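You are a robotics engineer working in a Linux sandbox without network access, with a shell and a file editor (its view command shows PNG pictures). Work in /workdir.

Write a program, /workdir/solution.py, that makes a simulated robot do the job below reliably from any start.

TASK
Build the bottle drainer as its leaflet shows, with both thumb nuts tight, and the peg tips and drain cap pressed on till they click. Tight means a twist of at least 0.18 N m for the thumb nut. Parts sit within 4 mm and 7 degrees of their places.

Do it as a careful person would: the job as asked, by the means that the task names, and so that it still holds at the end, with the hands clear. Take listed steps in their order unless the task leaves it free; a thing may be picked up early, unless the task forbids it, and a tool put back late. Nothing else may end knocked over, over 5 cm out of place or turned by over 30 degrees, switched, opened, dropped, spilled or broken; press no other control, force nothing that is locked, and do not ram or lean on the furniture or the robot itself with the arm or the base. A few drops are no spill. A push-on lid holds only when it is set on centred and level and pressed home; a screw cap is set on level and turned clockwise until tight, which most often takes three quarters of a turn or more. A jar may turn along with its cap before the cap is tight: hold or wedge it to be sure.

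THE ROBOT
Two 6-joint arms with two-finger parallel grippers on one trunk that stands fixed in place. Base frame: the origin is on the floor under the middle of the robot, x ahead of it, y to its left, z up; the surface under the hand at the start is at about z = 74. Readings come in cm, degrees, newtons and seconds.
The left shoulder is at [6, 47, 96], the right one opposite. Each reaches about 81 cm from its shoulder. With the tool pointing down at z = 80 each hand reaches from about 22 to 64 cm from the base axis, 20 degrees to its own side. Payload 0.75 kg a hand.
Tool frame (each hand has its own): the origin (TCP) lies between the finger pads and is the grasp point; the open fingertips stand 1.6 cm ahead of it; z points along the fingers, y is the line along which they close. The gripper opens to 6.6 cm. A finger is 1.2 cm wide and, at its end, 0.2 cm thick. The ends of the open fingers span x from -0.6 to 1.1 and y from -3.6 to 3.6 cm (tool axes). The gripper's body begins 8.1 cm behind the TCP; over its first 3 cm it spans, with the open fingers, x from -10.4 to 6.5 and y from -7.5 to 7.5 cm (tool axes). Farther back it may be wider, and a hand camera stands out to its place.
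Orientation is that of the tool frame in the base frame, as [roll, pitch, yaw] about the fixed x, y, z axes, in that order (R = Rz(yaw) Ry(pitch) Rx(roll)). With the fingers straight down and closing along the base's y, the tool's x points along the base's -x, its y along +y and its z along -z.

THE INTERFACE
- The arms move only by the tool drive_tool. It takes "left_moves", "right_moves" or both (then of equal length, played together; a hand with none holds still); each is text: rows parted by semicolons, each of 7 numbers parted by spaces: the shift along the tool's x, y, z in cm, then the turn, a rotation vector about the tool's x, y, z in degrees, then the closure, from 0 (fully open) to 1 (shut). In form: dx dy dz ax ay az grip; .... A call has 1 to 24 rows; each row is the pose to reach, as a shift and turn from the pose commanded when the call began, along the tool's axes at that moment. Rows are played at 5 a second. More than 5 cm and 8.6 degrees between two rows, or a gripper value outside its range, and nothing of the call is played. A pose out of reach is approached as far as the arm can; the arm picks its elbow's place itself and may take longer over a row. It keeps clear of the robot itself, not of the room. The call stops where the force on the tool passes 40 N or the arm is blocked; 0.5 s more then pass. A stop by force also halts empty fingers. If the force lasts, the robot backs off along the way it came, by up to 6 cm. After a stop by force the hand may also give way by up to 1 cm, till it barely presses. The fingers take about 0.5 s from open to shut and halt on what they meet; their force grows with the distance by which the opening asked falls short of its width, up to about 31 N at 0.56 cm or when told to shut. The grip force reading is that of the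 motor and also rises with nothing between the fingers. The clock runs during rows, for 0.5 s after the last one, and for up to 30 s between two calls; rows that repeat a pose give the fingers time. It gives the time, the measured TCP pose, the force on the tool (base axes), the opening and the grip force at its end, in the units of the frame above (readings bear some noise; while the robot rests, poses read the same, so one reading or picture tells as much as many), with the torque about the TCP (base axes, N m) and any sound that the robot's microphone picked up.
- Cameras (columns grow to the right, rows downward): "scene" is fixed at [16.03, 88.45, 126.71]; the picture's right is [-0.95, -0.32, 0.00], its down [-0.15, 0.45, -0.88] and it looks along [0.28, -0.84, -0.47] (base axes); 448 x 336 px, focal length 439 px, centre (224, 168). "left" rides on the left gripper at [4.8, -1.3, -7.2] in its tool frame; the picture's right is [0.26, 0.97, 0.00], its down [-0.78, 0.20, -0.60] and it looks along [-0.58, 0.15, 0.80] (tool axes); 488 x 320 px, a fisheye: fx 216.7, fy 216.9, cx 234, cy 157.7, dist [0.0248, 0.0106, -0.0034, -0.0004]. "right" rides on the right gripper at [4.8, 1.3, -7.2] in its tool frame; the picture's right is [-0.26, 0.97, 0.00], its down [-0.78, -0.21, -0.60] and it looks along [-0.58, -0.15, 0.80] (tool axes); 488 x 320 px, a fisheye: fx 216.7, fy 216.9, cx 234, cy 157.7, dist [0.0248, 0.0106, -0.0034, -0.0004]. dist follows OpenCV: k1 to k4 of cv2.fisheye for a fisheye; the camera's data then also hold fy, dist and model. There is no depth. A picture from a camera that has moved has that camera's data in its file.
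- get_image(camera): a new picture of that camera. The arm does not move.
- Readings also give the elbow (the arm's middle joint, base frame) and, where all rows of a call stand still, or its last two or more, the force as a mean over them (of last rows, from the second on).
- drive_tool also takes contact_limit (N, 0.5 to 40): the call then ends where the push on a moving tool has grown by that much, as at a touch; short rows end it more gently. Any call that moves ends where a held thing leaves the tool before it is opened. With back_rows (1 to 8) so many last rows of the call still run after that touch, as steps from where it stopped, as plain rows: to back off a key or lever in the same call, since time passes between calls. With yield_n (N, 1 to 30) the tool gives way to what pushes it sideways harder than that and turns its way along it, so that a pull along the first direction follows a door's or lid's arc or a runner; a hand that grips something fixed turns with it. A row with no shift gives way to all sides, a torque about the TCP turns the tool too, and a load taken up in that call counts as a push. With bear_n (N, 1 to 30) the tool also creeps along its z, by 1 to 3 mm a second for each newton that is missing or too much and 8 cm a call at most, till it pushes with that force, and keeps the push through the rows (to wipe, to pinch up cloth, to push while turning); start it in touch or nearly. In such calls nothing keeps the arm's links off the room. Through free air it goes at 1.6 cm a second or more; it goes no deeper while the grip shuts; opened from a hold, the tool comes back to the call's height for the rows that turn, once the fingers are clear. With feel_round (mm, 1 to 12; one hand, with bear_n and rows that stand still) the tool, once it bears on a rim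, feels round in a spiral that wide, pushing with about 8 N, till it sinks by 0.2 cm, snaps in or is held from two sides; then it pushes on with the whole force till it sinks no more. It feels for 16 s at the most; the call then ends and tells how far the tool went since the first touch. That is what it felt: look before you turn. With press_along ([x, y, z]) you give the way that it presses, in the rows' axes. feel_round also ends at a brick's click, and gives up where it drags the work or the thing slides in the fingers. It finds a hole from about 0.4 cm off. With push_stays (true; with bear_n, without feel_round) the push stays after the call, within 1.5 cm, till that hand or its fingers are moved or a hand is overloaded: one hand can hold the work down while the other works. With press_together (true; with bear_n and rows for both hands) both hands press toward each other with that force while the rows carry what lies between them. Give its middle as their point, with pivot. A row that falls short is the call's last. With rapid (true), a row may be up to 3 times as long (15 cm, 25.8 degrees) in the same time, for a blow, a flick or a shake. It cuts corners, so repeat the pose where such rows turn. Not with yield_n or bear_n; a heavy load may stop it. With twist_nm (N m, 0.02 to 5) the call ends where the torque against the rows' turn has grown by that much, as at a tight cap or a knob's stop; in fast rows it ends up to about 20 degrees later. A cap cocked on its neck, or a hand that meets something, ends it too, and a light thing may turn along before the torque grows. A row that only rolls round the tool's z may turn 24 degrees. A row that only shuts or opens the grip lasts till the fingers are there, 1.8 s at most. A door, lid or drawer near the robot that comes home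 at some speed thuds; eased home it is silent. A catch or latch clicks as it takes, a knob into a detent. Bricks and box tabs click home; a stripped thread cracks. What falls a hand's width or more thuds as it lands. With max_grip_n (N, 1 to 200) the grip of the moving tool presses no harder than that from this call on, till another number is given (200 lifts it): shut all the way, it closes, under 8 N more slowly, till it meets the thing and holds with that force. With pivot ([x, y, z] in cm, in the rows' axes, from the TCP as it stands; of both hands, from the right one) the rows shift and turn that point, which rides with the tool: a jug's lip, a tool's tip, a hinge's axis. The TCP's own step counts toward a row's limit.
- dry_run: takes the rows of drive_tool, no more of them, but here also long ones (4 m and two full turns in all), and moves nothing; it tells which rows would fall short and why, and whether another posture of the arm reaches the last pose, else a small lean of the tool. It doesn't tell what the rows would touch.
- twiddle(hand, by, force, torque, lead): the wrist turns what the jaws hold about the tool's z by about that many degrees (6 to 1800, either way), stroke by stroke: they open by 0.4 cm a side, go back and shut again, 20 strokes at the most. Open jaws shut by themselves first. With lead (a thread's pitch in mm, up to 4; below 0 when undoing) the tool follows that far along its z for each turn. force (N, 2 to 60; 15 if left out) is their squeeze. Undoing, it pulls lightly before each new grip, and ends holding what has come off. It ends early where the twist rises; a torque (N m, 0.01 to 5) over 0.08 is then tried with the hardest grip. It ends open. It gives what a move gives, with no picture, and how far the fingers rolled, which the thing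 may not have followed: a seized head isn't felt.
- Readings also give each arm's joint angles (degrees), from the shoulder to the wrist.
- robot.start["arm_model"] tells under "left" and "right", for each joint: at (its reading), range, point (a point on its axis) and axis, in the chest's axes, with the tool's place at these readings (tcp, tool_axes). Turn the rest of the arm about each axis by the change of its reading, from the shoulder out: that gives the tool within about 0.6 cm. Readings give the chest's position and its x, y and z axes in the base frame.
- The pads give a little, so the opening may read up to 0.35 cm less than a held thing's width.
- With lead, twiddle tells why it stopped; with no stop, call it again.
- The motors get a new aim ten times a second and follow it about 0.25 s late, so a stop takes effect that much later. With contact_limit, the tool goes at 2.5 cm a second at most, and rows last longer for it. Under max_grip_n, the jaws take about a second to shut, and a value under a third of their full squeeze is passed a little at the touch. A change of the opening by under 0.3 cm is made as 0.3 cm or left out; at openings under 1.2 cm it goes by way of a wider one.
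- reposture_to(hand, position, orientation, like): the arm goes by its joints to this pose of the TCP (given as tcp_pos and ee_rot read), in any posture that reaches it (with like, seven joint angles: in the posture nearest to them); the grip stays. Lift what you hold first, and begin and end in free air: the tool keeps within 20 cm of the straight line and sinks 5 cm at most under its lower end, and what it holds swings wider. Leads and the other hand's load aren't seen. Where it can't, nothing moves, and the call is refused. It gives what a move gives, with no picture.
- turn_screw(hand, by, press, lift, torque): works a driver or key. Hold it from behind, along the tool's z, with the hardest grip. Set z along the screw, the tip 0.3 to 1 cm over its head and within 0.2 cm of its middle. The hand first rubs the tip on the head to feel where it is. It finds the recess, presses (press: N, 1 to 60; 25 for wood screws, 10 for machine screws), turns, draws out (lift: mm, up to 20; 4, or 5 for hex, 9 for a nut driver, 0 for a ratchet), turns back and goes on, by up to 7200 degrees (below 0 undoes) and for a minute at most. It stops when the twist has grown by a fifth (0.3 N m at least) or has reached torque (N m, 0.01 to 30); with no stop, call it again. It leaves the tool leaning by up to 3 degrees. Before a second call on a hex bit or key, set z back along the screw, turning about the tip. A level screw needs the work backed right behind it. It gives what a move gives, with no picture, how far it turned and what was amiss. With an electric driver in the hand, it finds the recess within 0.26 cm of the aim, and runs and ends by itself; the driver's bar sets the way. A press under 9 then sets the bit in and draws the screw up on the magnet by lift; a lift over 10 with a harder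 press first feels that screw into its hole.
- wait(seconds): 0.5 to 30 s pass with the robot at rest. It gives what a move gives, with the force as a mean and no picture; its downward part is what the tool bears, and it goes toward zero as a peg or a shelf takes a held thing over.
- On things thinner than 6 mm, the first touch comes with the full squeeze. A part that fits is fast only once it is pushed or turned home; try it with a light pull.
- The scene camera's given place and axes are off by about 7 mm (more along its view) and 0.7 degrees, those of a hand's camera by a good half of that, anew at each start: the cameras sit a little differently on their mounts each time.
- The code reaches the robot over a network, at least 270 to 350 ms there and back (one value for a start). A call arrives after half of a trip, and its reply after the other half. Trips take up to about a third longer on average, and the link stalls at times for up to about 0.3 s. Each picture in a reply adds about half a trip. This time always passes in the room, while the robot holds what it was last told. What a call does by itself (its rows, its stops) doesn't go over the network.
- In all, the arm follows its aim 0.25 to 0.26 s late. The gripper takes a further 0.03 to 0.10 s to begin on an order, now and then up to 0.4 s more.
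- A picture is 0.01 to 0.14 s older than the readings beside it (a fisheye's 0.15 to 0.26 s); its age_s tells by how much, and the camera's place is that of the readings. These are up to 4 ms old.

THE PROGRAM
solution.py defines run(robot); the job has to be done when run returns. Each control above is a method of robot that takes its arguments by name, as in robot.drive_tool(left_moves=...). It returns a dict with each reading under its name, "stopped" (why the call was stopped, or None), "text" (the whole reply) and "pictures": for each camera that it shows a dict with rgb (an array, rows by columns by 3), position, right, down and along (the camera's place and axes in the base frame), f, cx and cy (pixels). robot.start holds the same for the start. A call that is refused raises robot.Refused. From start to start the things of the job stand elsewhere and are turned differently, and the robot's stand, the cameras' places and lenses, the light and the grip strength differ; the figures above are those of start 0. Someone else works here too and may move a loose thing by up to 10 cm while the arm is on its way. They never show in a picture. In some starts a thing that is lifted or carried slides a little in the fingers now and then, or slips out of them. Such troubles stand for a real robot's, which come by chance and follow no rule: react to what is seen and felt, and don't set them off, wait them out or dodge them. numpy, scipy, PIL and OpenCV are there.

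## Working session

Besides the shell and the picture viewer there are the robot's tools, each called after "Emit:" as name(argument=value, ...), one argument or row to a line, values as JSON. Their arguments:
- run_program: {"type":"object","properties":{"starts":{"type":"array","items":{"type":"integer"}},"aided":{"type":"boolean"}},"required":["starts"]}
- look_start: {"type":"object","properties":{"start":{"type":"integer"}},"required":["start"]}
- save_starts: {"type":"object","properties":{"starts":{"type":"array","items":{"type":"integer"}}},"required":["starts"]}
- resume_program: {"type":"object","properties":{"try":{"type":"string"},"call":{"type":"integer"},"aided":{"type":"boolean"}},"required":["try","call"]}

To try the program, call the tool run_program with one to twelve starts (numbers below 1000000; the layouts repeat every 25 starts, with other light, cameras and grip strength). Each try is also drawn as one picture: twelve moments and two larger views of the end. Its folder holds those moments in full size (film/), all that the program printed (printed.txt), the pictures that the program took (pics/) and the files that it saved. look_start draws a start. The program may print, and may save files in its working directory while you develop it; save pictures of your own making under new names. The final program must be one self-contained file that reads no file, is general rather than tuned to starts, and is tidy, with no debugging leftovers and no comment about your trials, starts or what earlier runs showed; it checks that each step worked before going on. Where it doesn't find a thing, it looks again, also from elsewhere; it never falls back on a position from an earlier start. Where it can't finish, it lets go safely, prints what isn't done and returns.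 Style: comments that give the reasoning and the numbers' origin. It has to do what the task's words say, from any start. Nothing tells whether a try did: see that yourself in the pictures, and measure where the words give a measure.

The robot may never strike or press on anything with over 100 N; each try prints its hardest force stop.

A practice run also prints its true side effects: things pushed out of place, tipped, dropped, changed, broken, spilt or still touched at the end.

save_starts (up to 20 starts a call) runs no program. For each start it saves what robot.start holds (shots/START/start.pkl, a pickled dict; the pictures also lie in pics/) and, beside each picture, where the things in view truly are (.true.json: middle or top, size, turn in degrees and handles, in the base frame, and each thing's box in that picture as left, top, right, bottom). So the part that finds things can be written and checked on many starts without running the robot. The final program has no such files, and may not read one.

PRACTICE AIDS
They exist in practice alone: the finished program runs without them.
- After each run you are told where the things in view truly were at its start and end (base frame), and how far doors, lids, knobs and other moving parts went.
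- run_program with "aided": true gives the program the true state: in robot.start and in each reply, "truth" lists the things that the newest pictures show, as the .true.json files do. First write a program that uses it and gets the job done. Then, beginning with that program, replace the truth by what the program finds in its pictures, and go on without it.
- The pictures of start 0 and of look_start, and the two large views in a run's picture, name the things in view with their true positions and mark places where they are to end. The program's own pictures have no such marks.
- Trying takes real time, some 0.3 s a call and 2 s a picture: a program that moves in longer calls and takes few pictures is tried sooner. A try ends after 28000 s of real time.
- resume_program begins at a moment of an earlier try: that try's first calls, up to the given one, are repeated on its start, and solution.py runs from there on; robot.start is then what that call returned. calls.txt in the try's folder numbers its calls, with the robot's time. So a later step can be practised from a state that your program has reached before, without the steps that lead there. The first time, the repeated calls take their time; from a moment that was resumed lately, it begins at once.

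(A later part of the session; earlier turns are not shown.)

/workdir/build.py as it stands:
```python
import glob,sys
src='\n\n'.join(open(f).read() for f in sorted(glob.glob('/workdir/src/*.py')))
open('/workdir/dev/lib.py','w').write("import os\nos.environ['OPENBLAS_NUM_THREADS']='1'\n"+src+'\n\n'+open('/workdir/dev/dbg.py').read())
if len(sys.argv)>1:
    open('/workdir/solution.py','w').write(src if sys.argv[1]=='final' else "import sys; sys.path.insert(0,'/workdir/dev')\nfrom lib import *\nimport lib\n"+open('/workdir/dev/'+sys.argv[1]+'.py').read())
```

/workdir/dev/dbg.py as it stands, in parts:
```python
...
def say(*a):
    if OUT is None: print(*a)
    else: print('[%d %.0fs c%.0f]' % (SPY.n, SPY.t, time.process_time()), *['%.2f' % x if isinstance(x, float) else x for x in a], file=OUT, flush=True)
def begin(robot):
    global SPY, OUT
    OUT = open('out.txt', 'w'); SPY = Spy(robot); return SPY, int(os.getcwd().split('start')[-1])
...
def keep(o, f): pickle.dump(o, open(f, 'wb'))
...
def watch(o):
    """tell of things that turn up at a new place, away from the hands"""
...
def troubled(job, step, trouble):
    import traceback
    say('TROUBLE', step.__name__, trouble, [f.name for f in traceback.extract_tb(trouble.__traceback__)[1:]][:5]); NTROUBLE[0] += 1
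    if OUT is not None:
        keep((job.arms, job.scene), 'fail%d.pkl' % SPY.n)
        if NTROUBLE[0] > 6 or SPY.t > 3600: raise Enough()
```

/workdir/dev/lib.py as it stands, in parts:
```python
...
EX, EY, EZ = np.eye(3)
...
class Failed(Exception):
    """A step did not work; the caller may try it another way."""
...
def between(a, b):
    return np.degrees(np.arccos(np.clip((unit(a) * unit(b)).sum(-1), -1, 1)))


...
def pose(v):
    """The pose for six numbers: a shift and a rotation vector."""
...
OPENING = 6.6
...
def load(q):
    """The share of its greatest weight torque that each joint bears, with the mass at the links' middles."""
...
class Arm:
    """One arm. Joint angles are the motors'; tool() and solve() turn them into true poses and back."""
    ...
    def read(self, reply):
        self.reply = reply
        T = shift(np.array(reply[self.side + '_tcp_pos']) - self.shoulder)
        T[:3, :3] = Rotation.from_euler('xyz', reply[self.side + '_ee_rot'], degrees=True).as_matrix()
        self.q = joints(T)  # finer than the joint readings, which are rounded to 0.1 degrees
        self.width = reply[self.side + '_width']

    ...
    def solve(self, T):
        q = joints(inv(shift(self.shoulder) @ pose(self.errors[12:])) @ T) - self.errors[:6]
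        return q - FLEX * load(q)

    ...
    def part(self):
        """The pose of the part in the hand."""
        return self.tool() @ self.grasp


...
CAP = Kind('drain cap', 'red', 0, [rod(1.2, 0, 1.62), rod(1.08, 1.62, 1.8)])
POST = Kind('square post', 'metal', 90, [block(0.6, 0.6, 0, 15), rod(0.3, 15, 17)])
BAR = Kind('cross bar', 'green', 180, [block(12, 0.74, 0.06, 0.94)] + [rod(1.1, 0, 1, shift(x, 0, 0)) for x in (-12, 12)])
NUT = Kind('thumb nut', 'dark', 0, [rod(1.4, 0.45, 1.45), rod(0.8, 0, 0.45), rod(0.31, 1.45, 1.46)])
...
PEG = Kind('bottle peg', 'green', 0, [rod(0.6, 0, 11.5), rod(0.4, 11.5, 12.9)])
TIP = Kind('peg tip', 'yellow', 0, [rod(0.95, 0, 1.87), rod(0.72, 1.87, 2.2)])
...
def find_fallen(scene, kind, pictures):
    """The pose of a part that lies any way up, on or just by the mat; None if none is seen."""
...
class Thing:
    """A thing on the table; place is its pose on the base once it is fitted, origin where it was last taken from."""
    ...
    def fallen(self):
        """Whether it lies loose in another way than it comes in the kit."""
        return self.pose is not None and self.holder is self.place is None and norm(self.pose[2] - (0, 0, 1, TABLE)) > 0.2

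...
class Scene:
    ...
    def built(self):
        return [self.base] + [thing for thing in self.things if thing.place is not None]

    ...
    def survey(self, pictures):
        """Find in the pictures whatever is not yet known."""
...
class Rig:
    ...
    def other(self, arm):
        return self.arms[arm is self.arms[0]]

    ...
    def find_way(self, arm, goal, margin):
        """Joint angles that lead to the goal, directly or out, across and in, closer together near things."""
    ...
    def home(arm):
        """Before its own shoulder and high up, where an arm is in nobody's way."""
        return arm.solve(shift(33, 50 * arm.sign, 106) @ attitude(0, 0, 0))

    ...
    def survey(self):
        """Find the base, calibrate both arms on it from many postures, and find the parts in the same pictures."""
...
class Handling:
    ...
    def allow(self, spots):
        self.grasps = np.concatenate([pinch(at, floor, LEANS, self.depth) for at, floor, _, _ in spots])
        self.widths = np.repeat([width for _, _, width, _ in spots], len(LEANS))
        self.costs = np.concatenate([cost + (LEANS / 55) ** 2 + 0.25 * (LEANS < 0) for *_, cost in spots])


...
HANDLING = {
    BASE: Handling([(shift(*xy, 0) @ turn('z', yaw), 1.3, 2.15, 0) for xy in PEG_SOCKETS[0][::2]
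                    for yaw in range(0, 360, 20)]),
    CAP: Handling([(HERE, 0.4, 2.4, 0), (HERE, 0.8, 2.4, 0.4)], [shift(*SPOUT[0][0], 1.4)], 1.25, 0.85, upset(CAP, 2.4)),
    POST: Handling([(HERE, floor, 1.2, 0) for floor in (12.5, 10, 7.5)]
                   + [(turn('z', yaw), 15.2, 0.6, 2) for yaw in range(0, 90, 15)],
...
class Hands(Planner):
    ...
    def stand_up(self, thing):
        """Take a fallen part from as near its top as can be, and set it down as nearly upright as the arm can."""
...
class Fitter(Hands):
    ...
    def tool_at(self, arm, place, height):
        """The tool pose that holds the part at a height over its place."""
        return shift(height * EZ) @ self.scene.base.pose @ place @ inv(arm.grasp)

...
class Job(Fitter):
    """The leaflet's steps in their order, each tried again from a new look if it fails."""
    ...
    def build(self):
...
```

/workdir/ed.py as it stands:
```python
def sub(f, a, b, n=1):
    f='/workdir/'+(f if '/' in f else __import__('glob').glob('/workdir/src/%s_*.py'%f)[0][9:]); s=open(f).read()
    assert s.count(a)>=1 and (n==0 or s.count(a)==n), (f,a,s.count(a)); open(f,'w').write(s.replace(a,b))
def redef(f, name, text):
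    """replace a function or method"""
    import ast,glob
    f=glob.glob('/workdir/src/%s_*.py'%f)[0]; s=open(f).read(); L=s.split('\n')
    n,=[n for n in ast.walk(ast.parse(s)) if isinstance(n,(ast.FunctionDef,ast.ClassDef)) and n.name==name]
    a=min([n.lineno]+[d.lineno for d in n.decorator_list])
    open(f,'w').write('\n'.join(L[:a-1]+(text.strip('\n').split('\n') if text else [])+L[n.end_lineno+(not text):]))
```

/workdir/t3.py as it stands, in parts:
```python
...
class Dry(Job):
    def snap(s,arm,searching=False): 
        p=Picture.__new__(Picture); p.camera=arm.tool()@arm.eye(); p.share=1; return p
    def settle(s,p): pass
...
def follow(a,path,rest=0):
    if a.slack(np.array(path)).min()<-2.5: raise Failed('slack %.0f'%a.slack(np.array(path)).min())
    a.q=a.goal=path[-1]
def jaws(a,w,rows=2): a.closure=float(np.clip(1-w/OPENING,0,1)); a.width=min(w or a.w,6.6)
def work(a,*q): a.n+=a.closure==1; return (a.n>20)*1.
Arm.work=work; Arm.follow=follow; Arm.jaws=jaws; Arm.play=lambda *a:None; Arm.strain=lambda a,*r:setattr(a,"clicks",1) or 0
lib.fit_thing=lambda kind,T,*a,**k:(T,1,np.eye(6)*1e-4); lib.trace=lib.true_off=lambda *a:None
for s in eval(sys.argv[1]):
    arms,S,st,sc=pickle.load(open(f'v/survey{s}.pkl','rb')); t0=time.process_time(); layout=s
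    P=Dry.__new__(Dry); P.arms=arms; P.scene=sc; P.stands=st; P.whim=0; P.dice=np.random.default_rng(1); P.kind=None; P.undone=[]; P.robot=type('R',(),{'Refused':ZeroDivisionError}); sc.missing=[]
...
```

View /workdir/v/a.png

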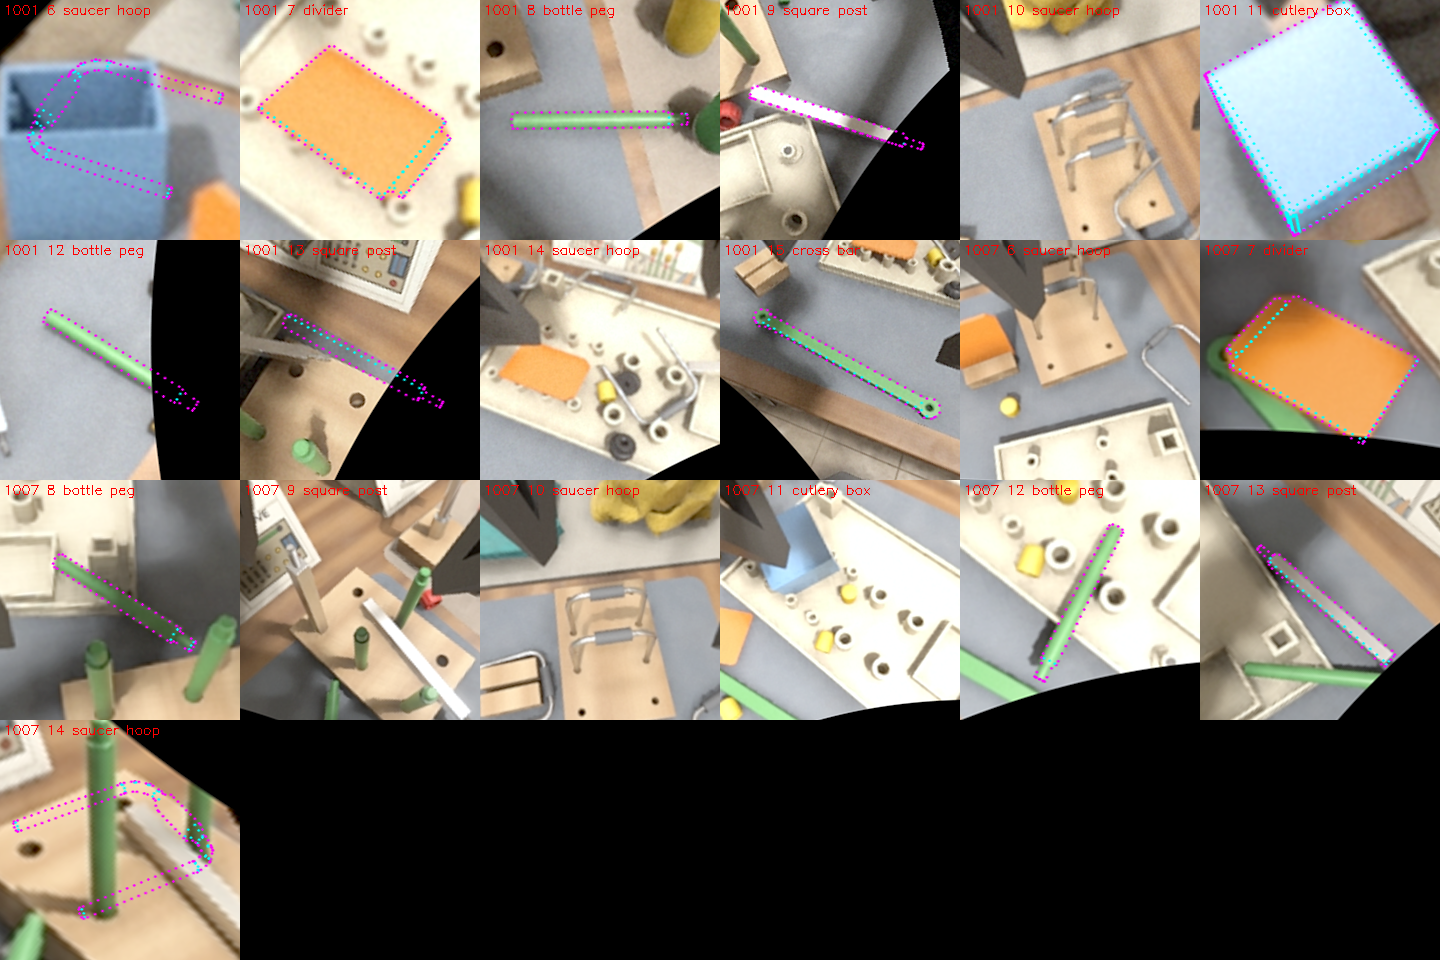

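```bash
cd /workdir && tail -qn1 runs/017_start*/printed.txt runs/016_start*/printed.txt | tr '\n' ';'; cat > /tmp/p.py <<'E'
from ed import *
sub('./t3.py',"p.share=1; return p","p.share=1; V=VIEW[arm.side]; p.__dict__.update(free=V.free,focal=V.focal,centre=V.centre,lens=V.lens,arm=arm,q=arm.q,other_q=s.other(arm).q); return p")
sub('./t3.py',"""    arms,S,st,sc=pickle.load(open(f'v/survey{s}.pkl','rb'));""","""    J=pickle.load(open(__import__('glob').glob(f'runs/01[5-9]_start{s}/survey.pkl')[0],'rb')); arms,st,sc=J.arms,J.stands,J.scene; VIEW={p.arm.side:p for p in J.pictures}
    for a in arms: a.view=VIEW[a.side]
    assert not any(t.fallen() for t in sc.things)
    pass;""")
sub('./t3.py',"Arm.play=lambda *a:None;","Arm.play=lambda *a:None; Arm.send=lambda *a:True;")
E
PYTHONPATH=. python /tmp/p.py; (python t3.py "[69,71]" & python t3.py "[70,85]"; wait) 2>&1 | cut -c1-400
```

```text
20 T 4703 cpu 118 mem 225;20 T 4530 cpu 124 mem 224;21 T 3823 cpu 90 mem 222;21 T 3545 cpu 89 mem 235;21 T 4004 cpu 96 mem 224;21 T 3578 cpu 109 mem 304;21 T 3806 cpu 89 mem 225;21 T 3252 cpu 98 mem 222;21 T 4828 cpu 103 mem 228;20 T 4077 cpu 110 mem 221;21 T 4332 cpu 109 mem 267;17 T 5096 cpu 167 mem 223;21 T 4172 cpu 116 mem 233;21 T 4532 cpu 94 mem 226;21 T 4134 cpu 116 mem 272;21 T 4118 cpu 150 mem 240;20 T 4260 cpu 125 mem 239;21 T 4425 cpu 95 mem 223;8 T 3227 cpu 83 mem 226;21 T 4502 cpu 106 mem 226;69: [55 16] -86 |BL5_[52 15] |cap R15 |pos L65 R45 >L55 |bar L35 |nut L15 rl300/0 L40 rl72/45 |box L25 |div L35 |hoo L5 L5 L5 L30 |peg L45 R45 R45 R35 |tip L15 L10 R35 L25 38s
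70: [62 10] -93 |tip L5_ |BL15_[53  9] |cap R10 |pos R70 >L25 R50 |bar L50 |nut R5_ L20 rl140/35 R40 rr72/45 |box L40 |div L45 |hoo L5 L5 L10 L16 |peg L45 R35 R35 R25 |tip L25 L15 L15 L15 48s
71: [61 -8] -95 |box L0_ |cap R5_ |tip R0_ |BR15_[49 -7] |cap R5 |pos R35 >L60 R15 |bar R35 |nut R50 rl92/45 R10 rr172/5 |box R40 |div L60 >R10 |hoo L25 L21 L25 L38 |peg R10 R5 R5 R5 |tip R10 R5 L30 L40 40s
mem 200
85: [56  4] -85 |box L0_ |nut R5_ |BL15_[47  1] |cap R10 |pos R45 >L55 R25 |bar L40 |nut L25 rl156/20 R20 rr140/40 |box L45 >R35 |div L40 >R25 |hoo L10 L5 L5 L5 |peg R20 R15 R15 R15 |tip R15 L20 L20 L15 39s
mem 223
```

```bash
cd /workdir && cat > dev/e9.py <<'E'
import traceback
class Dropper(Job):
    def insert(s,thing,arm,place):
        if thing.kind is s.victim:
            s.victim=None; rng=np.random.default_rng(s.seed)
            q=arm.solve(s.tool_at(arm,place,HANDLING[thing.kind].entry+3)); way=s.find_way(arm,q,2.0)
            if way is not None: arm.follow(way[:1+int(len(way)*rng.choice([0,.3,.5]))])
            arm.jaws(OPENING); arm.jaws(0); say('FORCED DROP',thing.kind.name,arm.part()[:3,3],arm.width); raise Failed('forced drop')
        Job.insert(s,thing,arm,place)
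def run(robot):
    robot,start=begin(robot); t0=time.time(); watch(robot.start)
    try:
        J=Job(robot); J.survey(); keep(J,'survey.pkl'); say('surveyed',len(J.scene.things)); del J.pictures
        J.__class__=Dropper; J.seed=start; J.victim={75:TIP,76:PEG,77:NUT,78:CAP,79:BAR,80:POST,81:TIP,82:PEG}.get(start)
        J.build(); say('DONE',J.undone)
    except Exception: say(traceback.format_exc()[-700:])
    print(len(J.scene.built()),'T %.0f cpu %.0f mem %d'%(time.time()-t0,time.process_time(),__import__('resource').getrusage(0).ru_maxrss//1024))
E
sed -i 's/NTROUBLE\[0\] > 6 or SPY.t > 3600/NTROUBLE[0] > 9 or SPY.t > 3500/' dev/dbg.py; python build.py e9
cat > t46.py <<'E'
# dry test of stand_up and look_again's code paths
exec(open('t3.py').read().split('for s in eval')[0])
import glob
for s,n in [(1001,1),(1001,2),(1001,4),(1007,1),(1007,2),(1013,2),(1013,3),(1001,3),(1001,11),(1019,2)]:
    kind,pics,sc,near,arms=pickle.load(open(f'runs/017_start{s}/drop{n}.pkl','rb'))
    fake=lib.fit_thing; lib.fit_thing=fit_thing; T=find_fallen(sc,kind,pics); lib.fit_thing=fake
    if T is None: print(s,n,'none'); continue
    t=Thing(kind,T); sc.things.append(t); out=[]
    P=Dry.__new__(Dry); P.arms=arms; P.scene=sc; P.stands=[np.zeros(3)]; P.whim=0; P.dice=np.random.default_rng(1); P.kind=None
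    for a in arms: a.goal=a.q=P.home(a); a.held=a.grasp=None; a.closure=0
    h=HANDLING[kind]; h.allow(h.spots+h.spare); t0=time.time()
    try:
        if t.fallen(): P.stand_up(t)
    except Failed as e: out.append(str(e))
    print(s,n,kind.name,T[:3,3],'tilt %.0f -> %.0f'%(between(T[:3,2],EZ),between(t.pose[:3,2],EZ) if t.pose is not None else -1),out,'%.0fs'%(time.time()-t0))
import resource; print('mem',resource.getrusage(0).ru_maxrss//1024)
E
python t46.py
```

```text
1001 1 drain cap [54.93 -9.56 76.39] tilt 142 -> 142 ['no hand can take the fallen drain cap'] 1sTraceback (most recent call last):
  File "/workdir/t46.py", line 13, in <module>
    if t.fallen(): P.stand_up(t)
                   ~~~~~~~~~~^^^
  File "/workdir/dev/lib.py", line 1860, in stand_up
    self.set_down(thing, self.fetch(thing, [leg]))
                         ~~~~~~~~~~^^^^^^^^^^^^^^
  File "/workdir/dev/lib.py", line 1823, in fetch
    self.take(thing, legs[0])
    ~~~~~~~~~^^^^^^^^^^^^^^^^
  File "<string>", line 15, in take
  File "/workdir/dev/lib.py", line 1757, in take
    offered, picture = giver and giver.part(), self.snap(arm)
                                               ~~~~~~~~~^^^^^
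  File "<string>", line 8, in snap
NameError: name 'VIEW' is not defined
```

```bash
cd /workdir && sed -i 's/^    t=Thing(kind,T); sc/    VIEW={p.arm.side:p for p in pics}; t=Thing(kind,T); sc/' t46.py && python t46.py
```

```text
1001 1 drain cap [54.93 -9.56 76.39] tilt 142 -> 142 ['no hand can take the fallen drain cap'] 1s
1001 2 peg tip [ 31.15 -10.46  74.95] tilt 90 -> 25 ['|tip R45'] 1s
1001 4 peg tip [ 30.75 -10.43  74.04] tilt 39 -> 0 ['|tip R25_'] 1s
1007 1 drain cap [ 61.04 -32.36  75.2 ] tilt 90 -> 90 ['no hand can take the fallen drain cap'] 1s
1007 2 peg tip [32.52 10.5  74.95] tilt 90 -> 5 ['|tip L45_'] 2s
1013 2 peg tip [ 23.96 -13.77  74.95] tilt 90 -> 0 ['|tip R45_'] 1s
1013 3 thumb nut [49.81  7.5  76.4 ] tilt 90 -> 90 ['no hand can take the fallen thumb nut'] 1s
1001 3 thumb nut [55.88  5.41 75.39] tilt 40 -> 0 ['|nut L10_'] 1s
1001 11 cutlery box [33.91 43.18 76.6 ] tilt 90 -> 90 ['no hand can take the fallen cutlery box'] 0s
1019 2 peg tip [ 37.44 -14.46  74.  ] tilt 0 -> 0 [] 0s
mem 238
```

Emit:
run_program(
  starts=[75,76,77,78,79,80,81,82,83,84,94,95],
  aided=true,
)

```text
start 75: the program ran to its end; ended at 2623 s after 1148 calls; force stops 0; side effects: none; picture: runs/018_start75/film.png
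truly, at the start (base frame, cm): drainer base middle [49.4, 7.3, 76.2], turned 95.0 degrees; saucer hoop middle [56.4, 44.9, 78.9], turned 0.0 degrees; bottle peg middle [46.4, -16.2, 80.8], turned -90.0 degrees; saucer hoop middle [56.4, 40.7, 78.9], turned 0.0 degrees; bottle peg middle [46.3, -22.2, 80.8], turned -90.0 degrees; saucer hoop middle [56.4, 36.5, 78.9], turned 0.0 degrees; bottle peg middle [52.4, -16.2, 80.8], turned -90.0 degrees; saucer hoop middle [56.5, 31.2, 78.9], turned 0.0 degrees; bottle peg middle [52.3, -22.2, 80.8], turned -90.0 degrees; square post middle [58.4, -16.3, 82.9], turned -90.0 degrees; square post middle [58.3, -22.3, 82.9], turned -90.0 degrees; cross bar middle [26.3, -0.7, 74.5], turned 105.0 degrees; cutlery box middle [35.3, 33.7, 77.6], turned 103.0 degrees; cutlery divider middle [34.7, 43.2, 79.0], turned -104.0 degrees; peg tip middle [31.9, 26.1, 75.1], turned 131.0 degrees; peg tip middle [35.4, 13.7, 75.1], turned 157.0 degrees
truly, at the end (base frame, cm): drainer base middle [42.5, 6.1, 76.2], turned 91.0 degrees; saucer hoop middle [45.2, -0.3, 79.5], turned 1.0 degrees; bottle peg middle [41.9, 12.2, 81.4], turned -1.0 degrees; saucer hoop middle [45.1, 2.5, 79.5], turned 1.0 degrees; bottle peg middle [48.4, 12.4, 81.4], turned -42.0 degrees; saucer hoop middle [45.3, -3.8, 79.5], turned -179.0 degrees; bottle peg middle [42.1, 7.2, 81.4], turned -5.0 degrees; saucer hoop middle [45.4, -7.7, 79.5], turned 1.0 degrees; bottle peg middle [52.2, -22.3, 80.8], turned -90.0 degrees; square post middle [34.8, 17.9, 83.5], turned -1.0 degrees; square post middle [35.4, -6.1, 83.5], turned -2.0 degrees; cross bar middle [35.1, 5.9, 90.5], turned 92.0 degrees; cutlery box middle [42.7, 18.2, 78.6], turned -89.0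 degrees; cutlery divider middle [42.8, 18.2, 79.9], turned 91.0 degrees; peg tip middle [42.1, 7.2, 87.9], turned -137.0 degrees; peg tip middle [41.9, 12.2, 87.9], turned -110.0 degrees
Trying again: the bottle peg has shifted too far in the fingers
Trying again: the bottle peg has shifted too far in the fingers
Trying again: no hand can take the bottle peg there
Trying again: no hand can take the bottle peg there
Trying again: no hand can take the bottle peg there
Trying again: no hand can take the bottle peg there
Giving up: no hand can take the bottle peg there
Trying again: forced drop
19 T 3494 cpu 105 mem 222

start 76: the program ran to its end; ended at 2959 s after 1211 calls; force stops 0; side effects: none; picture: runs/018_start76/film.png
truly, at the start (base frame, cm): drainer base middle [56.9, 7.3, 76.2], turned -88.0 degrees; saucer hoop middle [61.4, 40.9, 78.9], turned -1.0 degrees; bottle peg middle [50.8, -14.3, 80.8], turned -85.0 degrees; saucer hoop middle [61.3, 36.7, 78.9], turned -1.0 degrees; bottle peg middle [51.3, -20.3, 80.8], turned -85.0 degrees; saucer hoop middle [61.2, 32.5, 78.9], turned -1.0 degrees; bottle peg middle [56.8, -13.8, 80.8], turned -85.0 degrees; saucer hoop middle [61.1, 27.3, 78.9], turned -1.0 degrees; bottle peg middle [57.3, -19.8, 80.8], turned -85.0 degrees; square post middle [62.8, -13.3, 82.9], turned -85.0 degrees; square post middle [63.3, -19.3, 82.9], turned -85.0 degrees; cross bar middle [33.7, 14.5, 74.5], turned -97.0 degrees; cutlery box middle [31.8, 35.7, 77.6], turned -57.0 degrees; cutlery divider middle [42.5, 30.1, 79.0], turned -113.0 degrees; peg tip middle [34.2, -4.6, 75.1], turned 95.0 degrees; peg tip middle [49.2, 28.6, 75.1], turned -131.0 degrees
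truly, at the end (base frame, cm): drainer base middle [49.3, 6.9, 76.2], turned -91.0 degrees; saucer hoop middle [46.8, 9.9, 79.5], turned -1.0 degrees; bottle peg middle [49.8, 5.7, 81.4], turned 7.0 degrees; saucer hoop middle [46.9, 13.3, 79.5], turned -1.0 degrees; bottle peg middle [49.7, 0.7, 81.4], turned -41.0 degrees; saucer hoop middle [47.0, 16.8, 79.5], turned -1.0 degrees; bottle peg middle [43.1, 0.8, 81.4], turned -71.0 degrees; saucer hoop middle [47.0, 20.1, 79.5], turned -1.0 degrees; bottle peg middle [43.3, 5.8, 81.4], turned -92.0 degrees; square post middle [56.9, 18.8, 83.5], turned 87.0 degrees; square post middle [56.5, -5.3, 83.5], turned -94.0 degrees; cross bar middle [56.7, 6.8, 90.5], turned -91.0 degrees; cutlery box middle [48.6, -5.2, 78.6], turned 89.0 degrees; cutlery divider middle [48.6, -5.2, 79.9], turned -91.0 degrees; peg tip middle [49.6, 0.7, 87.9], turned 93.0 degrees; peg tip middle [49.8, 5.7, 87.9], turned -12.0 degrees
Trying again: forced drop
21 T 3986 cpu 117 mem 259

start 77: the program ran to its end; ended at 2967 s after 1204 calls; force stops 0; side effects: none; picture: runs/018_start77/film.png
truly, at the start (base frame, cm): drainer base middle [58.6, 7.7, 76.2], turned -90.0 degrees; saucer hoop middle [63.6, 42.4, 78.9], turned 24.0 degrees; bottle peg middle [47.9, -14.0, 80.8], turned -88.0 degrees; saucer hoop middle [65.3, 38.6, 78.9], turned 24.0 degrees; bottle peg middle [48.1, -20.0, 80.8], turned -88.0 degrees; saucer hoop middle [67.0, 34.8, 78.9], turned 24.0 degrees; bottle peg middle [53.9, -13.8, 80.8], turned -88.0 degrees; saucer hoop middle [69.2, 30.0, 78.9], turned 24.0 degrees; bottle peg middle [54.1, -19.8, 80.8], turned -88.0 degrees; square post middle [59.9, -13.6, 82.9],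 turned -88.0 degrees; square post middle [60.1, -19.6, 82.9], turned -88.0 degrees; cross bar middle [37.3, 13.1, 74.5], turned -90.0 degrees; cutlery box middle [47.1, 32.8, 77.6], turned 175.0 degrees; cutlery divider middle [48.6, 42.1, 79.0], turned -112.0 degrees; peg tip middle [44.0, 19.1, 75.1], turned 126.0 degrees; peg tip middle [43.8, 5.0, 75.1], turned -43.0 degrees
truly, at the end (base frame, cm): drainer base middle [52.0, 7.7, 76.2], turned -92.0 degrees; saucer hoop middle [49.6, 11.0, 79.5], turned -2.0 degrees; bottle peg middle [52.4, 6.5, 81.4], turned -33.0 degrees; saucer hoop middle [49.8, 14.6, 79.5], turned -2.0 degrees; bottle peg middle [52.3, 1.5, 81.4], turned -15.0 degrees; saucer hoop middle [49.9, 18.2, 79.5], turned -2.0 degrees; bottle peg middle [45.8, 1.8, 81.4], turned -63.0 degrees; saucer hoop middle [50.1, 21.6, 79.5], turned -2.0 degrees; bottle peg middle [45.9, 6.8, 81.4], turned -107.0 degrees; square post middle [59.9, 19.4, 83.5], turned 85.0 degrees; square post middle [58.9, -4.5, 83.5], turned -94.0 degrees; cross bar middle [59.4, 7.4, 90.5], turned -92.0 degrees; cutlery box middle [50.9, -4.5, 78.6], turned 88.0 degrees; cutlery divider middle [50.8, -4.5, 79.9], turned -92.0 degrees; peg tip middle [52.4, 6.5, 87.9], turned -178.0 degrees; peg tip middle [45.9, 6.7, 87.9], turned 162.0 degrees
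Trying again: forced drop
21 T 4235 cpu 100 mem 225

start 78: the program ran to its end; ended at 3194 s after 1303 calls; force stops 0; side effects: none; picture: runs/018_start78/film.png
truly, at the start (base frame, cm): drainer base middle [63.2, -6.3, 76.2], turned -85.0 degrees; saucer hoop middle [61.8, 28.2, 78.9], turned 19.0 degrees; bottle peg middle [47.7, -31.6, 80.8], turned -78.0 degrees; saucer hoop middle [63.2, 24.3, 78.9], turned 19.0 degrees; bottle peg middle [49.0, -37.5, 80.8], turned -78.0 degrees; saucer hoop middle [64.5, 20.3, 78.9], turned 19.0 degrees; bottle peg middle [53.6, -30.3, 80.8], turned -78.0 degrees; saucer hoop middle [66.3, 15.3, 78.9], turned 19.0 degrees; bottle peg middle [54.9, -36.2, 80.8], turned -78.0 degrees; square post middle [59.4, -29.1, 82.9], turned -78.0 degrees; square post middle [60.7, -34.9, 82.9], turned -78.0 degrees; cross bar middle [37.0, 2.1, 74.5], turned -84.0 degrees; cutlery box middle [46.8, 17.3, 77.6], turned 36.0 degrees; cutlery divider middle [44.1, 26.7, 79.0], turned -90.0 degrees; peg tip middle [38.1, 19.0, 75.1], turned -118.0 degrees; peg tip middle [37.2, -22.8, 75.1], turned 60.0 degrees
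truly, at the end (base frame, cm): drainer base middle [52.3, -8.7, 76.2], turned -92.0 degrees; saucer hoop middle [50.0, -2.2, 79.5], turned -2.0 degrees; bottle peg middle [52.8, -9.9, 81.4], turned -17.0 degrees; saucer hoop middle [50.1, 1.2, 79.5], turned -2.0 degrees; bottle peg middle [52.5, -14.9, 81.4], turned -5.0 degrees; saucer hoop middle [50.3, 4.6, 79.5], turned -2.0 degrees; bottle peg middle [46.0, -14.6, 81.4], turned -93.0 degrees; saucer hoop middle [49.9, -5.6, 79.5], turned -2.0 degrees; bottle peg middle [46.2, -9.6, 81.4], turned -141.0 degrees; square post middle [60.2, 3.0, 83.5], turned -5.0 degrees; square post middle [59.2, -20.9, 83.5], turned -95.0 degrees; cross bar middle [59.8, -8.9, 90.5], turned -92.0 degrees; cutlery box middle [51.4, -20.8, 78.6], turned -92.0 degrees; cutlery divider middle [51.4, -20.7, 79.9], turned 88.0 degrees; peg tip middle [52.8, -9.9, 87.9], turned 150.0 degrees; peg tip middle [52.5, -14.9, 87.9], turned -62.0 degrees
Trying again: forced drop
Trying again: the drain cap had to be stood up first
21 T 4389 cpu 130 mem 239

start 79: the program ran to its end; ended at 3204 s after 1282 calls; force stops 0; side effects: none; picture: runs/018_start79/film.png
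truly, at the start (base frame, cm): drainer base middle [58.6, 5.8, 76.2], turned -91.0 degrees; saucer hoop middle [60.8, 39.4, 78.9], turned 5.0 degrees; bottle peg middle [51.7, -17.4, 80.8], turned -94.0 degrees; saucer hoop middle [61.1, 35.2, 78.9], turned 5.0 degrees; bottle peg middle [51.4, -23.4, 80.8], turned -94.0 degrees; saucer hoop middle [61.5, 31.0, 78.9], turned 5.0 degrees; bottle peg middle [57.7, -17.8, 80.8], turned -94.0 degrees; saucer hoop middle [61.9, 25.8, 78.9], turned 5.0 degrees; bottle peg middle [57.3, -23.8, 80.8], turned -94.0 degrees; square post middle [63.7, -18.2, 82.9], turned -94.0 degrees; square post middle [63.3, -24.2, 82.9], turned -94.0 degrees; cross bar middle [35.0, 0.4, 74.5], turned -93.0 degrees; cutlery box middle [42.2, 28.2, 77.6], turned -88.0 degrees; cutlery divider middle [49.4, 36.4, 79.0], turned -72.0 degrees; peg tip middle [34.2, 29.4, 75.1], turned -90.0 degrees; peg tip middle [51.2, 29.1, 75.1], turned -34.0 degrees
truly, at the end (base frame, cm): drainer base middle [50.1, 3.8, 76.2], turned -92.0 degrees; saucer hoop middle [47.7, 6.9, 79.5], turned -2.0 degrees; bottle peg middle [44.1, 2.8, 81.4], turned -32.0 degrees; saucer hoop middle [47.9, 10.9, 79.5], turned -2.0 degrees; bottle peg middle [50.6, 2.6, 81.4], turned -124.0 degrees; saucer hoop middle [47.9, 14.2, 79.5], turned -2.0 degrees; bottle peg middle [57.6, -17.9, 80.8], turned -94.0 degrees; saucer hoop middle [48.1, 17.5, 79.5], turned -2.0 degrees; bottle peg middle [43.9, -2.1, 81.4], turned -94.0 degrees; square post middle [57.1, -8.4, 83.5], turned -94.0 degrees; square post middle [57.9, 15.6, 83.5], turned 86.0 degrees; cross bar middle [57.5, 3.6, 90.5], turned -92.0 degrees; cutlery box middle [49.2, -8.3, 78.6], turned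 88.0 degrees; cutlery divider middle [49.2, -8.2, 79.9], turned 88.0 degrees; peg tip middle [38.6, 22.4, 75.1], turned -91.0 degrees; peg tip middle [50.6, 2.6, 87.9], turned -3.0 degrees
Trying again: forced drop
Trying again: the bottle peg has shifted too far in the fingers
Trying again: no hand can take the bottle peg there
Trying again: no hand can take the bottle peg there
Trying again: no hand can take the bottle peg there
Trying again: no hand can take the bottle peg there
Giving up: no hand can take the bottle peg there
Trying again: the peg tip is not where it was
19 T 4274 cpu 108 mem 224

start 80: the program ran to its end; ended at 2458 s after 1013 calls; force stops 0; side effects: none; picture: runs/018_start80/film.png
truly, at the start (base frame, cm): drainer base middle [58.4, 5.4, 76.2], turned -95.0 degrees; saucer hoop middle [55.7, 39.9, 78.9], turned -4.0 degrees; bottle peg middle [54.2, -18.1, 80.8], turned -114.0 degrees; saucer hoop middle [55.5, 35.7, 78.9], turned -4.0 degrees; bottle peg middle [51.7, -23.6, 80.8], turned -114.0 degrees; saucer hoop middle [55.2, 31.5, 78.9], turned -4.0 degrees; bottle peg middle [59.7, -20.6, 80.8], turned -114.0 degrees; saucer hoop middle [54.8, 26.2, 78.9], turned -4.0 degrees; bottle peg middle [57.2, -26.0, 80.8], turned -114.0 degrees; square post middle [65.1, -23.0, 82.9], turned -114.0 degrees; square post middle [62.7, -28.5, 82.9], turned -114.0 degrees; cross bar middle [32.5, 4.5, 74.5], turned -90.0 degrees; cutlery box middle [33.1, 36.7, 77.6], turned 53.0 degrees; cutlery divider middle [43.7, 30.7, 79.0], turned -105.0 degrees; peg tip middle [43.8, 16.9, 75.1], turned 4.0 degrees; peg tip middle [40.3, 20.7, 75.1], turned 162.0 degrees
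truly, at the end (base frame, cm): drainer base middle [47.8, 4.9, 76.2], turned -87.0 degrees; saucer hoop middle [45.1, 7.7, 79.5], turned 3.0 degrees; bottle peg middle [41.8, 3.4, 81.4], turned -42.0 degrees; saucer hoop middle [44.9, 11.3, 79.5], turned 3.0 degrees; bottle peg middle [48.3, 3.7, 81.4], turned -43.0 degrees; saucer hoop middle [44.7, 14.5, 79.5], turned 3.0 degrees; bottle peg middle [42.1, -1.6, 81.4], turned -57.0 degrees; saucer hoop middle [44.5, 17.9, 79.5], turned 3.0 degrees; bottle peg middle [48.6, -1.3, 81.4], turned -118.0 degrees; square post middle [54.5, 17.3, 83.5], turned 89.0 degrees; square post middle [44.1, 21.4, 76.3], turned 151.0 degrees; cross bar middle [32.5, 4.5, 74.5], turned -90.0 degrees; cutlery box middle [48.0, -7.2, 78.6], turned 93.0 degrees; cutlery divider middle [48.0, -7.2, 79.9], turned 93.0 degrees; peg tip middle [48.3, 3.7, 87.9], turned 22.0 degrees; peg tip middle [41.8, 3.4, 87.9], turned 15.0 degrees
Trying again: forced drop
Trying again: no hand can take the square post there
Trying again: no hand can take the square post there
Trying again: no hand can take the square post there
Trying again: no hand can take the square post there
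Trying again: no hand can take the square post there
Giving up: no hand can take the square post there
18 T 3061 cpu 127 mem 290

start 81: the program ran to its end; ended at 2518 s after 1057 calls; force stops 0; side effects: none; picture: runs/018_start81/film.png
truly, at the start (base frame, cm): drainer base middle [49.3, 13.8, 76.2], turned -89.0 degrees; saucer hoop middle [57.9, 49.6, 78.9], turned 3.0 degrees; bottle peg middle [44.2, -10.4, 80.8], turned -88.0 degrees; saucer hoop middle [58.1, 45.4, 78.9], turned 3.0 degrees; bottle peg middle [44.4, -16.4, 80.8], turned -88.0 degrees; saucer hoop middle [58.4, 41.2, 78.9], turned 3.0 degrees; bottle peg middle [50.2, -10.1, 80.8], turned -88.0 degrees; saucer hoop middle [58.6, 35.9, 78.9], turned 3.0 degrees; bottle peg middle [50.4, -16.1, 80.8], turned -88.0 degrees; square post middle [56.2, -9.9, 82.9], turned -88.0 degrees; square post middle [56.4, -15.9, 82.9], turned -88.0 degrees; cross bar middle [25.3, 9.5, 74.5], turned -87.0 degrees; cutlery box middle [38.3, 37.3, 77.6], turned -71.0 degrees; cutlery divider middle [39.0, 47.4, 79.0], turned -107.0 degrees; peg tip middle [27.4, 47.5, 75.1], turned -139.0 degrees; peg tip middle [29.0, 38.5, 75.1], turned 0.0 degrees
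truly, at the end (base frame, cm): drainer base middle [40.0, 12.1, 76.2], turned -82.0 degrees; saucer hoop middle [36.5, 18.3, 79.5], turned 9.0 degrees; bottle peg middle [40.7, 11.0, 81.4], turned -6.0 degrees; saucer hoop middle [36.0, 21.4, 79.5], turned 8.0 degrees; bottle peg middle [41.4, 6.0, 81.4], turned -25.0 degrees; saucer hoop middle [35.6, 24.7, 79.5], turned 8.0 degrees; bottle peg middle [35.0, 5.1, 81.4], turned -36.0 degrees; saucer hoop middle [37.0, 14.8, 79.5], turned 8.0 degrees; bottle peg middle [34.2, 10.0, 81.4], turned -97.0 degrees; square post middle [45.5, 25.0, 83.5], turned 96.0 degrees; square post middle [49.1, 1.3, 83.5], turned -83.0 degrees; cross bar middle [47.3, 13.2, 90.5], turned 99.0 degrees; cutlery box middle [41.3, -0.1, 78.6], turned -82.0 degrees; cutlery divider middle [41.4, -0.2, 79.9], turned -82.0 degrees; peg tip middle [41.4, 6.0, 87.9], turned 20.0 degrees; peg tip middle [40.7, 11.0, 87.9], turned -171.0 degrees
Trying again: forced drop
21 T 3339 cpu 99 mem 238

start 82: the program ran to its end; ended at 2990 s after 1183 calls; force stops 0; side effects: none; picture: runs/018_start82/film.png
truly, at the start (base frame, cm): drainer base middle [50.3, 3.4, 76.2], turned -97.0 degrees; saucer hoop middle [54.7, 40.0, 78.9], turned 1.0 degrees; bottle peg middle [54.6, -21.7, 80.8], turned -86.0 degrees; saucer hoop middle [54.7, 35.8, 78.9], turned 1.0 degrees; bottle peg middle [55.0, -27.7, 80.8], turned -86.0 degrees; saucer hoop middle [54.8, 31.6, 78.9], turned 1.0 degrees; bottle peg middle [60.6, -21.3, 80.8], turned -86.0 degrees; saucer hoop middle [54.9, 26.3, 78.9], turned 1.0 degrees; bottle peg middle [61.0, -27.3, 80.8], turned -86.0 degrees; square post middle [66.6, -20.9, 82.9], turned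 -86.0 degrees; square post middle [67.0, -26.9, 82.9], turned -86.0 degrees; cross bar middle [33.6, 8.9, 74.5], turned -88.0 degrees; cutlery box middle [33.3, 32.2, 77.6], turned -108.0 degrees; cutlery divider middle [44.2, 30.9, 79.0], turned -88.0 degrees; peg tip middle [28.0, 15.4, 75.1], turned 99.0 degrees; peg tip middle [29.3, 21.6, 75.1], turned -68.0 degrees
truly, at the end (base frame, cm): drainer base middle [49.4, 3.8, 76.2], turned -99.0 degrees; saucer hoop middle [47.8, 10.6, 79.5], turned -9.0 degrees; bottle peg middle [49.7, 2.5, 81.4], turned -156.0 degrees; saucer hoop middle [48.4, 13.9, 79.5], turned -9.0 degrees; bottle peg middle [43.2, 3.5, 81.4], turned -24.0 degrees; saucer hoop middle [48.9, 17.3, 79.5], turned -9.0 degrees; bottle peg middle [42.5, -1.4, 81.4], turned -41.0 degrees; saucer hoop middle [47.5, 7.7, 79.5], turned -9.0 degrees; bottle peg middle [48.9, -2.4, 81.4], turned -111.0 degrees; square post middle [58.5, 14.6, 83.5], turned 79.0 degrees; square post middle [54.9, -9.2, 83.5], turned -12.0 degrees; cross bar middle [56.7, 2.8, 90.5], turned -99.0 degrees; cutlery box middle [47.1, -8.3, 78.6], turned -99.0 degrees; cutlery divider middle [47.0, -8.3, 79.9], turned -99.0 degrees; peg tip middle [48.9, -2.4, 87.9], turned -180.0 degrees; peg tip middle [49.7, 2.5, 87.9], turned -167.0 degrees
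Trying again: forced drop
21 T 4182 cpu 110 mem 228

start 83: the program ran to its end; ended at 2204 s after 1013 calls; force stops 0; side effects: none; picture: runs/018_start83/film.png
truly, at the start (base frame, cm): drainer base middle [57.8, 3.6, 76.2], turned 98.0 degrees; saucer hoop middle [56.8, 40.4, 78.9], turned -1.0 degrees; bottle peg middle [52.8, -18.9, 80.8], turned -107.0 degrees; saucer hoop middle [56.7, 36.2, 78.9], turned -1.0 degrees; bottle peg middle [51.1, -24.7, 80.8], turned -107.0 degrees; saucer hoop middle [56.7, 32.0, 78.9], turned -1.0 degrees; bottle peg middle [58.5, -20.7, 80.8], turned -107.0 degrees; saucer hoop middle [56.6, 26.7, 78.9], turned -1.0 degrees; bottle peg middle [56.8, -26.4, 80.8], turned -107.0 degrees; square post middle [64.3, -22.4, 82.9], turned -107.0 degrees; square post middle [62.6, -28.1, 82.9], turned -107.0 degrees; cross bar middle [29.6, 9.4, 74.5], turned -91.0 degrees; cutlery box middle [39.9, 26.9, 77.6], turned -86.0 degrees; cutlery divider middle [38.3, 38.6, 79.0], turned -97.0 degrees; peg tip middle [40.0, 20.4, 75.1], turned 140.0 degrees; peg tip middle [40.4, -5.0, 75.1], turned -163.0 degrees
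truly, at the end (base frame, cm): drainer base middle [46.3, 2.6, 76.2], turned 96.0 degrees; saucer hoop middle [49.1, -0.1, 79.5], turned -174.0 degrees; bottle peg middle [52.1, 4.4, 81.4], turned -39.0 degrees; saucer hoop middle [49.4, -3.5, 79.5], turned -174.0 degrees; bottle peg middle [51.7, 9.4, 81.4], turned -131.0 degrees; saucer hoop middle [49.8, -7.5, 79.5], turned -174.0 degrees; bottle peg middle [45.2, 8.7, 81.4], turned -9.0 degrees; saucer hoop middle [50.1, -10.9, 79.5], turned 6.0 degrees; bottle peg middle [45.7, 3.8, 81.4], turned -8.0 degrees; square post middle [40.1, -10.0, 83.5], turned 2.0 degrees; square post middle [37.7, 13.9, 83.5], turned 2.0 degrees; cross bar middle [38.9, 1.8, 90.5], turned 96.0 degrees; cutlery box middle [45.7, 14.8, 78.6], turned 96.0 degrees; cutlery divider middle [45.7, 14.7, 79.9], turned 96.0 degrees; peg tip middle [45.2, 8.8, 87.9], turned 161.0 degrees; peg tip middle [45.7, 3.8, 87.9], turned 67.0 degrees
21 T 2939 cpu 102 mem 225

start 84: the program ran to its end; ended at 2321 s after 1011 calls; force stops 0; side effects: none; picture: runs/018_start84/film.png
truly, at the start (base frame, cm): drainer base middle [48.3, -0.7, 76.2], turned -89.0 degrees; saucer hoop middle [58.0, 35.4, 78.9], turned -2.0 degrees; bottle peg middle [43.6, -23.4, 80.8], turned -110.0 degrees; saucer hoop middle [57.8, 31.2, 78.9], turned -2.0 degrees; bottle peg middle [41.6, -29.1, 80.8], turned -110.0 degrees; saucer hoop middle [57.7, 27.0, 78.9], turned -2.0 degrees; bottle peg middle [49.3, -25.4, 80.8], turned -110.0 degrees; saucer hoop middle [57.4, 21.7, 78.9], turned -2.0 degrees; bottle peg middle [47.3, -31.1, 80.8], turned -110.0 degrees; square post middle [54.9, -27.5, 82.9], turned -110.0 degrees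; square post middle [52.9, -33.1, 82.9], turned -110.0 degrees; cross bar middle [28.2, -6.4, 74.5], turned 99.0 degrees; cutlery box middle [39.4, 22.8, 77.6], turned -39.0 degrees; cutlery divider middle [44.2, 33.0, 79.0], turned -72.0 degrees; peg tip middle [31.8, 11.5, 75.1], turned -8.0 degrees; peg tip middle [29.6, 21.1, 75.1], turned -169.0 degrees
truly, at the end (base frame, cm): drainer base middle [43.7, -0.6, 76.2], turned -90.0 degrees; saucer hoop middle [41.2, 2.6, 79.5], turned 0.0 degrees; bottle peg middle [37.7, -1.7, 81.4], turned -44.0 degrees; saucer hoop middle [41.2, 6.4, 79.5], turned 0.0 degrees; bottle peg middle [44.2, -6.8, 81.4], turned -90.0 degrees; saucer hoop middle [41.2, 9.8, 79.5], turned 0.0 degrees; bottle peg middle [37.7, -6.8, 81.4], turned 45.0 degrees; saucer hoop middle [41.1, 13.0, 79.5], turned 0.0 degrees; bottle peg middle [44.3, -1.8, 81.4], turned 165.0 degrees; square post middle [51.1, 11.4, 83.5], turned -3.0 degrees; square post middle [51.2, -12.5, 83.5], turned -93.0 degrees; cross bar middle [51.2, -0.6, 90.5], turned 90.0 degrees; cutlery box middle [43.3, -12.7, 78.6], turned -90.0 degrees; cutlery divider middle [43.3, -12.6, 79.9], turned 90.0 degrees; peg tip middle [44.2, -6.8, 87.9], turned 173.0 degrees; peg tip middle [37.7, -6.8, 87.9], turned 71.0 degrees
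Trying again: the thumb nut was not gripped
21 T 3166 cpu 107 mem 293

start 94: the program ran to its end; ended at 2723 s after 1156 calls; force stops 0; side effects: none; picture: runs/018_start94/film.png
truly, at the start (base frame, cm): drainer base middle [54.7, 15.3, 76.2], turned -87.0 degrees; saucer hoop middle [58.2, 49.0, 78.9], turned 5.0 degrees; bottle peg middle [48.4, -12.1, 80.8], turned -68.0 degrees; saucer hoop middle [58.6, 44.8, 78.9], turned 5.0 degrees; bottle peg middle [50.6, -17.7, 80.8], turned -68.0 degrees; saucer hoop middle [59.0, 40.6, 78.9], turned 5.0 degrees; bottle peg middle [53.9, -9.9, 80.8], turned -68.0 degrees; saucer hoop middle [59.4, 35.3, 78.9], turned 5.0 degrees; bottle peg middle [56.2, -15.4, 80.8], turned -68.0 degrees; square post middle [59.5, -7.6, 82.9], turned -68.0 degrees; square post middle [61.7, -13.2, 82.9], turned -68.0 degrees; cross bar middle [36.3, 10.7, 74.5], turned -97.0 degrees; cutlery box middle [44.1, 36.9, 77.6], turned -88.0 degrees; cutlery divider middle [35.9, 44.7, 79.0], turned -107.0 degrees; peg tip middle [44.2, 49.4, 75.1], turned -72.0 degrees; peg tip middle [70.1, 27.1, 75.1], turned 0.0 degrees
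truly, at the end (base frame, cm): drainer base middle [52.7, 15.3, 76.2], turned -89.0 degrees; saucer hoop middle [50.1, 18.2, 79.5], turned 1.0 degrees; bottle peg middle [53.2, 14.1, 81.4], turned 4.0 degrees; saucer hoop middle [50.1, 21.6, 79.5], turned 1.0 degrees; bottle peg middle [46.8, 14.0, 81.4], turned 2.0 degrees; saucer hoop middle [50.0, 25.0, 79.5], turned 1.0 degrees; bottle peg middle [53.3, 9.1, 81.4], turned -10.0 degrees; saucer hoop middle [49.9, 28.4, 79.5], turned 1.0 degrees; bottle peg middle [46.8, 9.0, 81.4], turned 2.0 degrees; square post middle [59.8, 27.5, 83.5], turned 0.0 degrees; square post middle [60.4, 3.4, 83.5], turned 89.0 degrees; cross bar middle [60.1, 15.5, 90.5], turned -89.0 degrees; cutlery box middle [52.5, 3.0, 78.6], turned 91.0 degrees; cutlery divider middle [52.5, 2.9, 79.9], turned 91.0 degrees; peg tip middle [53.2, 14.1, 87.9], turned 142.0 degrees; peg tip middle [53.3, 9.1, 87.9], turned -177.0 degrees
21 T 3729 cpu 96 mem 223

start 95: the program ran to its end; ended at 3637 s after 1547 calls; force stops 0; side effects: none; picture: runs/018_start95/film.png
truly, at the start (base frame, cm): drainer base middle [61.8, 10.3, 76.2], turned -94.0 degrees; saucer hoop middle [62.5, 45.1, 78.9], turned 5.0 degrees; bottle peg middle [49.6, -11.7, 80.8], turned -99.0 degrees; saucer hoop middle [62.8, 41.0, 78.9], turned 5.0 degrees; bottle peg middle [48.7, -17.6, 80.8], turned -99.0 degrees; saucer hoop middle [63.2, 36.8, 78.9], turned 5.0 degrees; bottle peg middle [55.5, -12.6, 80.8], turned -99.0 degrees; saucer hoop middle [63.6, 31.5, 78.9], turned 5.0 degrees; bottle peg middle [54.6, -18.5, 80.8], turned -99.0 degrees; square post middle [61.5, -13.5, 82.9], turned -99.0 degrees; square post middle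 [60.6, -19.4, 82.9], turned -99.0 degrees; cross bar middle [38.2, 10.5, 74.5], turned -90.0 degrees; cutlery box middle [50.9, 31.8, 77.6], turned -84.0 degrees; cutlery divider middle [51.5, 43.7, 79.0], turned -79.0 degrees; peg tip middle [37.1, -6.2, 75.1], turned -142.0 degrees; peg tip middle [50.1, 37.7, 75.1], turned 171.0 degrees
truly, at the end (base frame, cm): drainer base middle [53.8, 10.3, 76.2], turned -91.0 degrees; saucer hoop middle [51.3, 13.4, 79.5], turned -1.0 degrees; bottle peg middle [54.3, 9.2, 81.4], turned -59.0 degrees; saucer hoop middle [51.4, 16.8, 79.5], turned -1.0 degrees; bottle peg middle [47.8, 9.2, 81.4], turned 100.0 degrees; saucer hoop middle [51.5, 20.2, 79.5], turned -1.0 degrees; bottle peg middle [55.4, -12.6, 80.8], turned -99.0 degrees; saucer hoop middle [51.5, 23.6, 79.5], turned -1.0 degrees; bottle peg middle [47.7, 4.2, 81.4], turned -107.0 degrees; square post middle [61.4, 22.2, 83.5], turned -2.0 degrees; square post middle [61.0, -1.8, 83.5], turned 176.0 degrees; cross bar middle [61.1, 10.3, 90.5], turned -91.0 degrees; cutlery box middle [53.2, -1.9, 78.6], turned -91.0 degrees; cutlery divider middle [53.2, -2.0, 79.9], turned -91.0 degrees; peg tip middle [37.1, -6.2, 75.1], turned -142.0 degrees; peg tip middle [47.8, 9.2, 87.9], turned 36.0 degrees
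Trying again: the thumb nut did not enter its seat
Trying again: the thumb nut did not enter its seat
Trying again: the bottle peg did not enter its seat
Trying again: the bottle peg has shifted too far in the fingers
Trying again: no hand can take the bottle peg there
Trying again: no hand can take the bottle peg there
Trying again: no hand can take the bottle peg there
Trying again: no hand can take the bottle peg there
Giving up: no hand can take the bottle peg there
19 T 4918 cpu 130 mem 235
```

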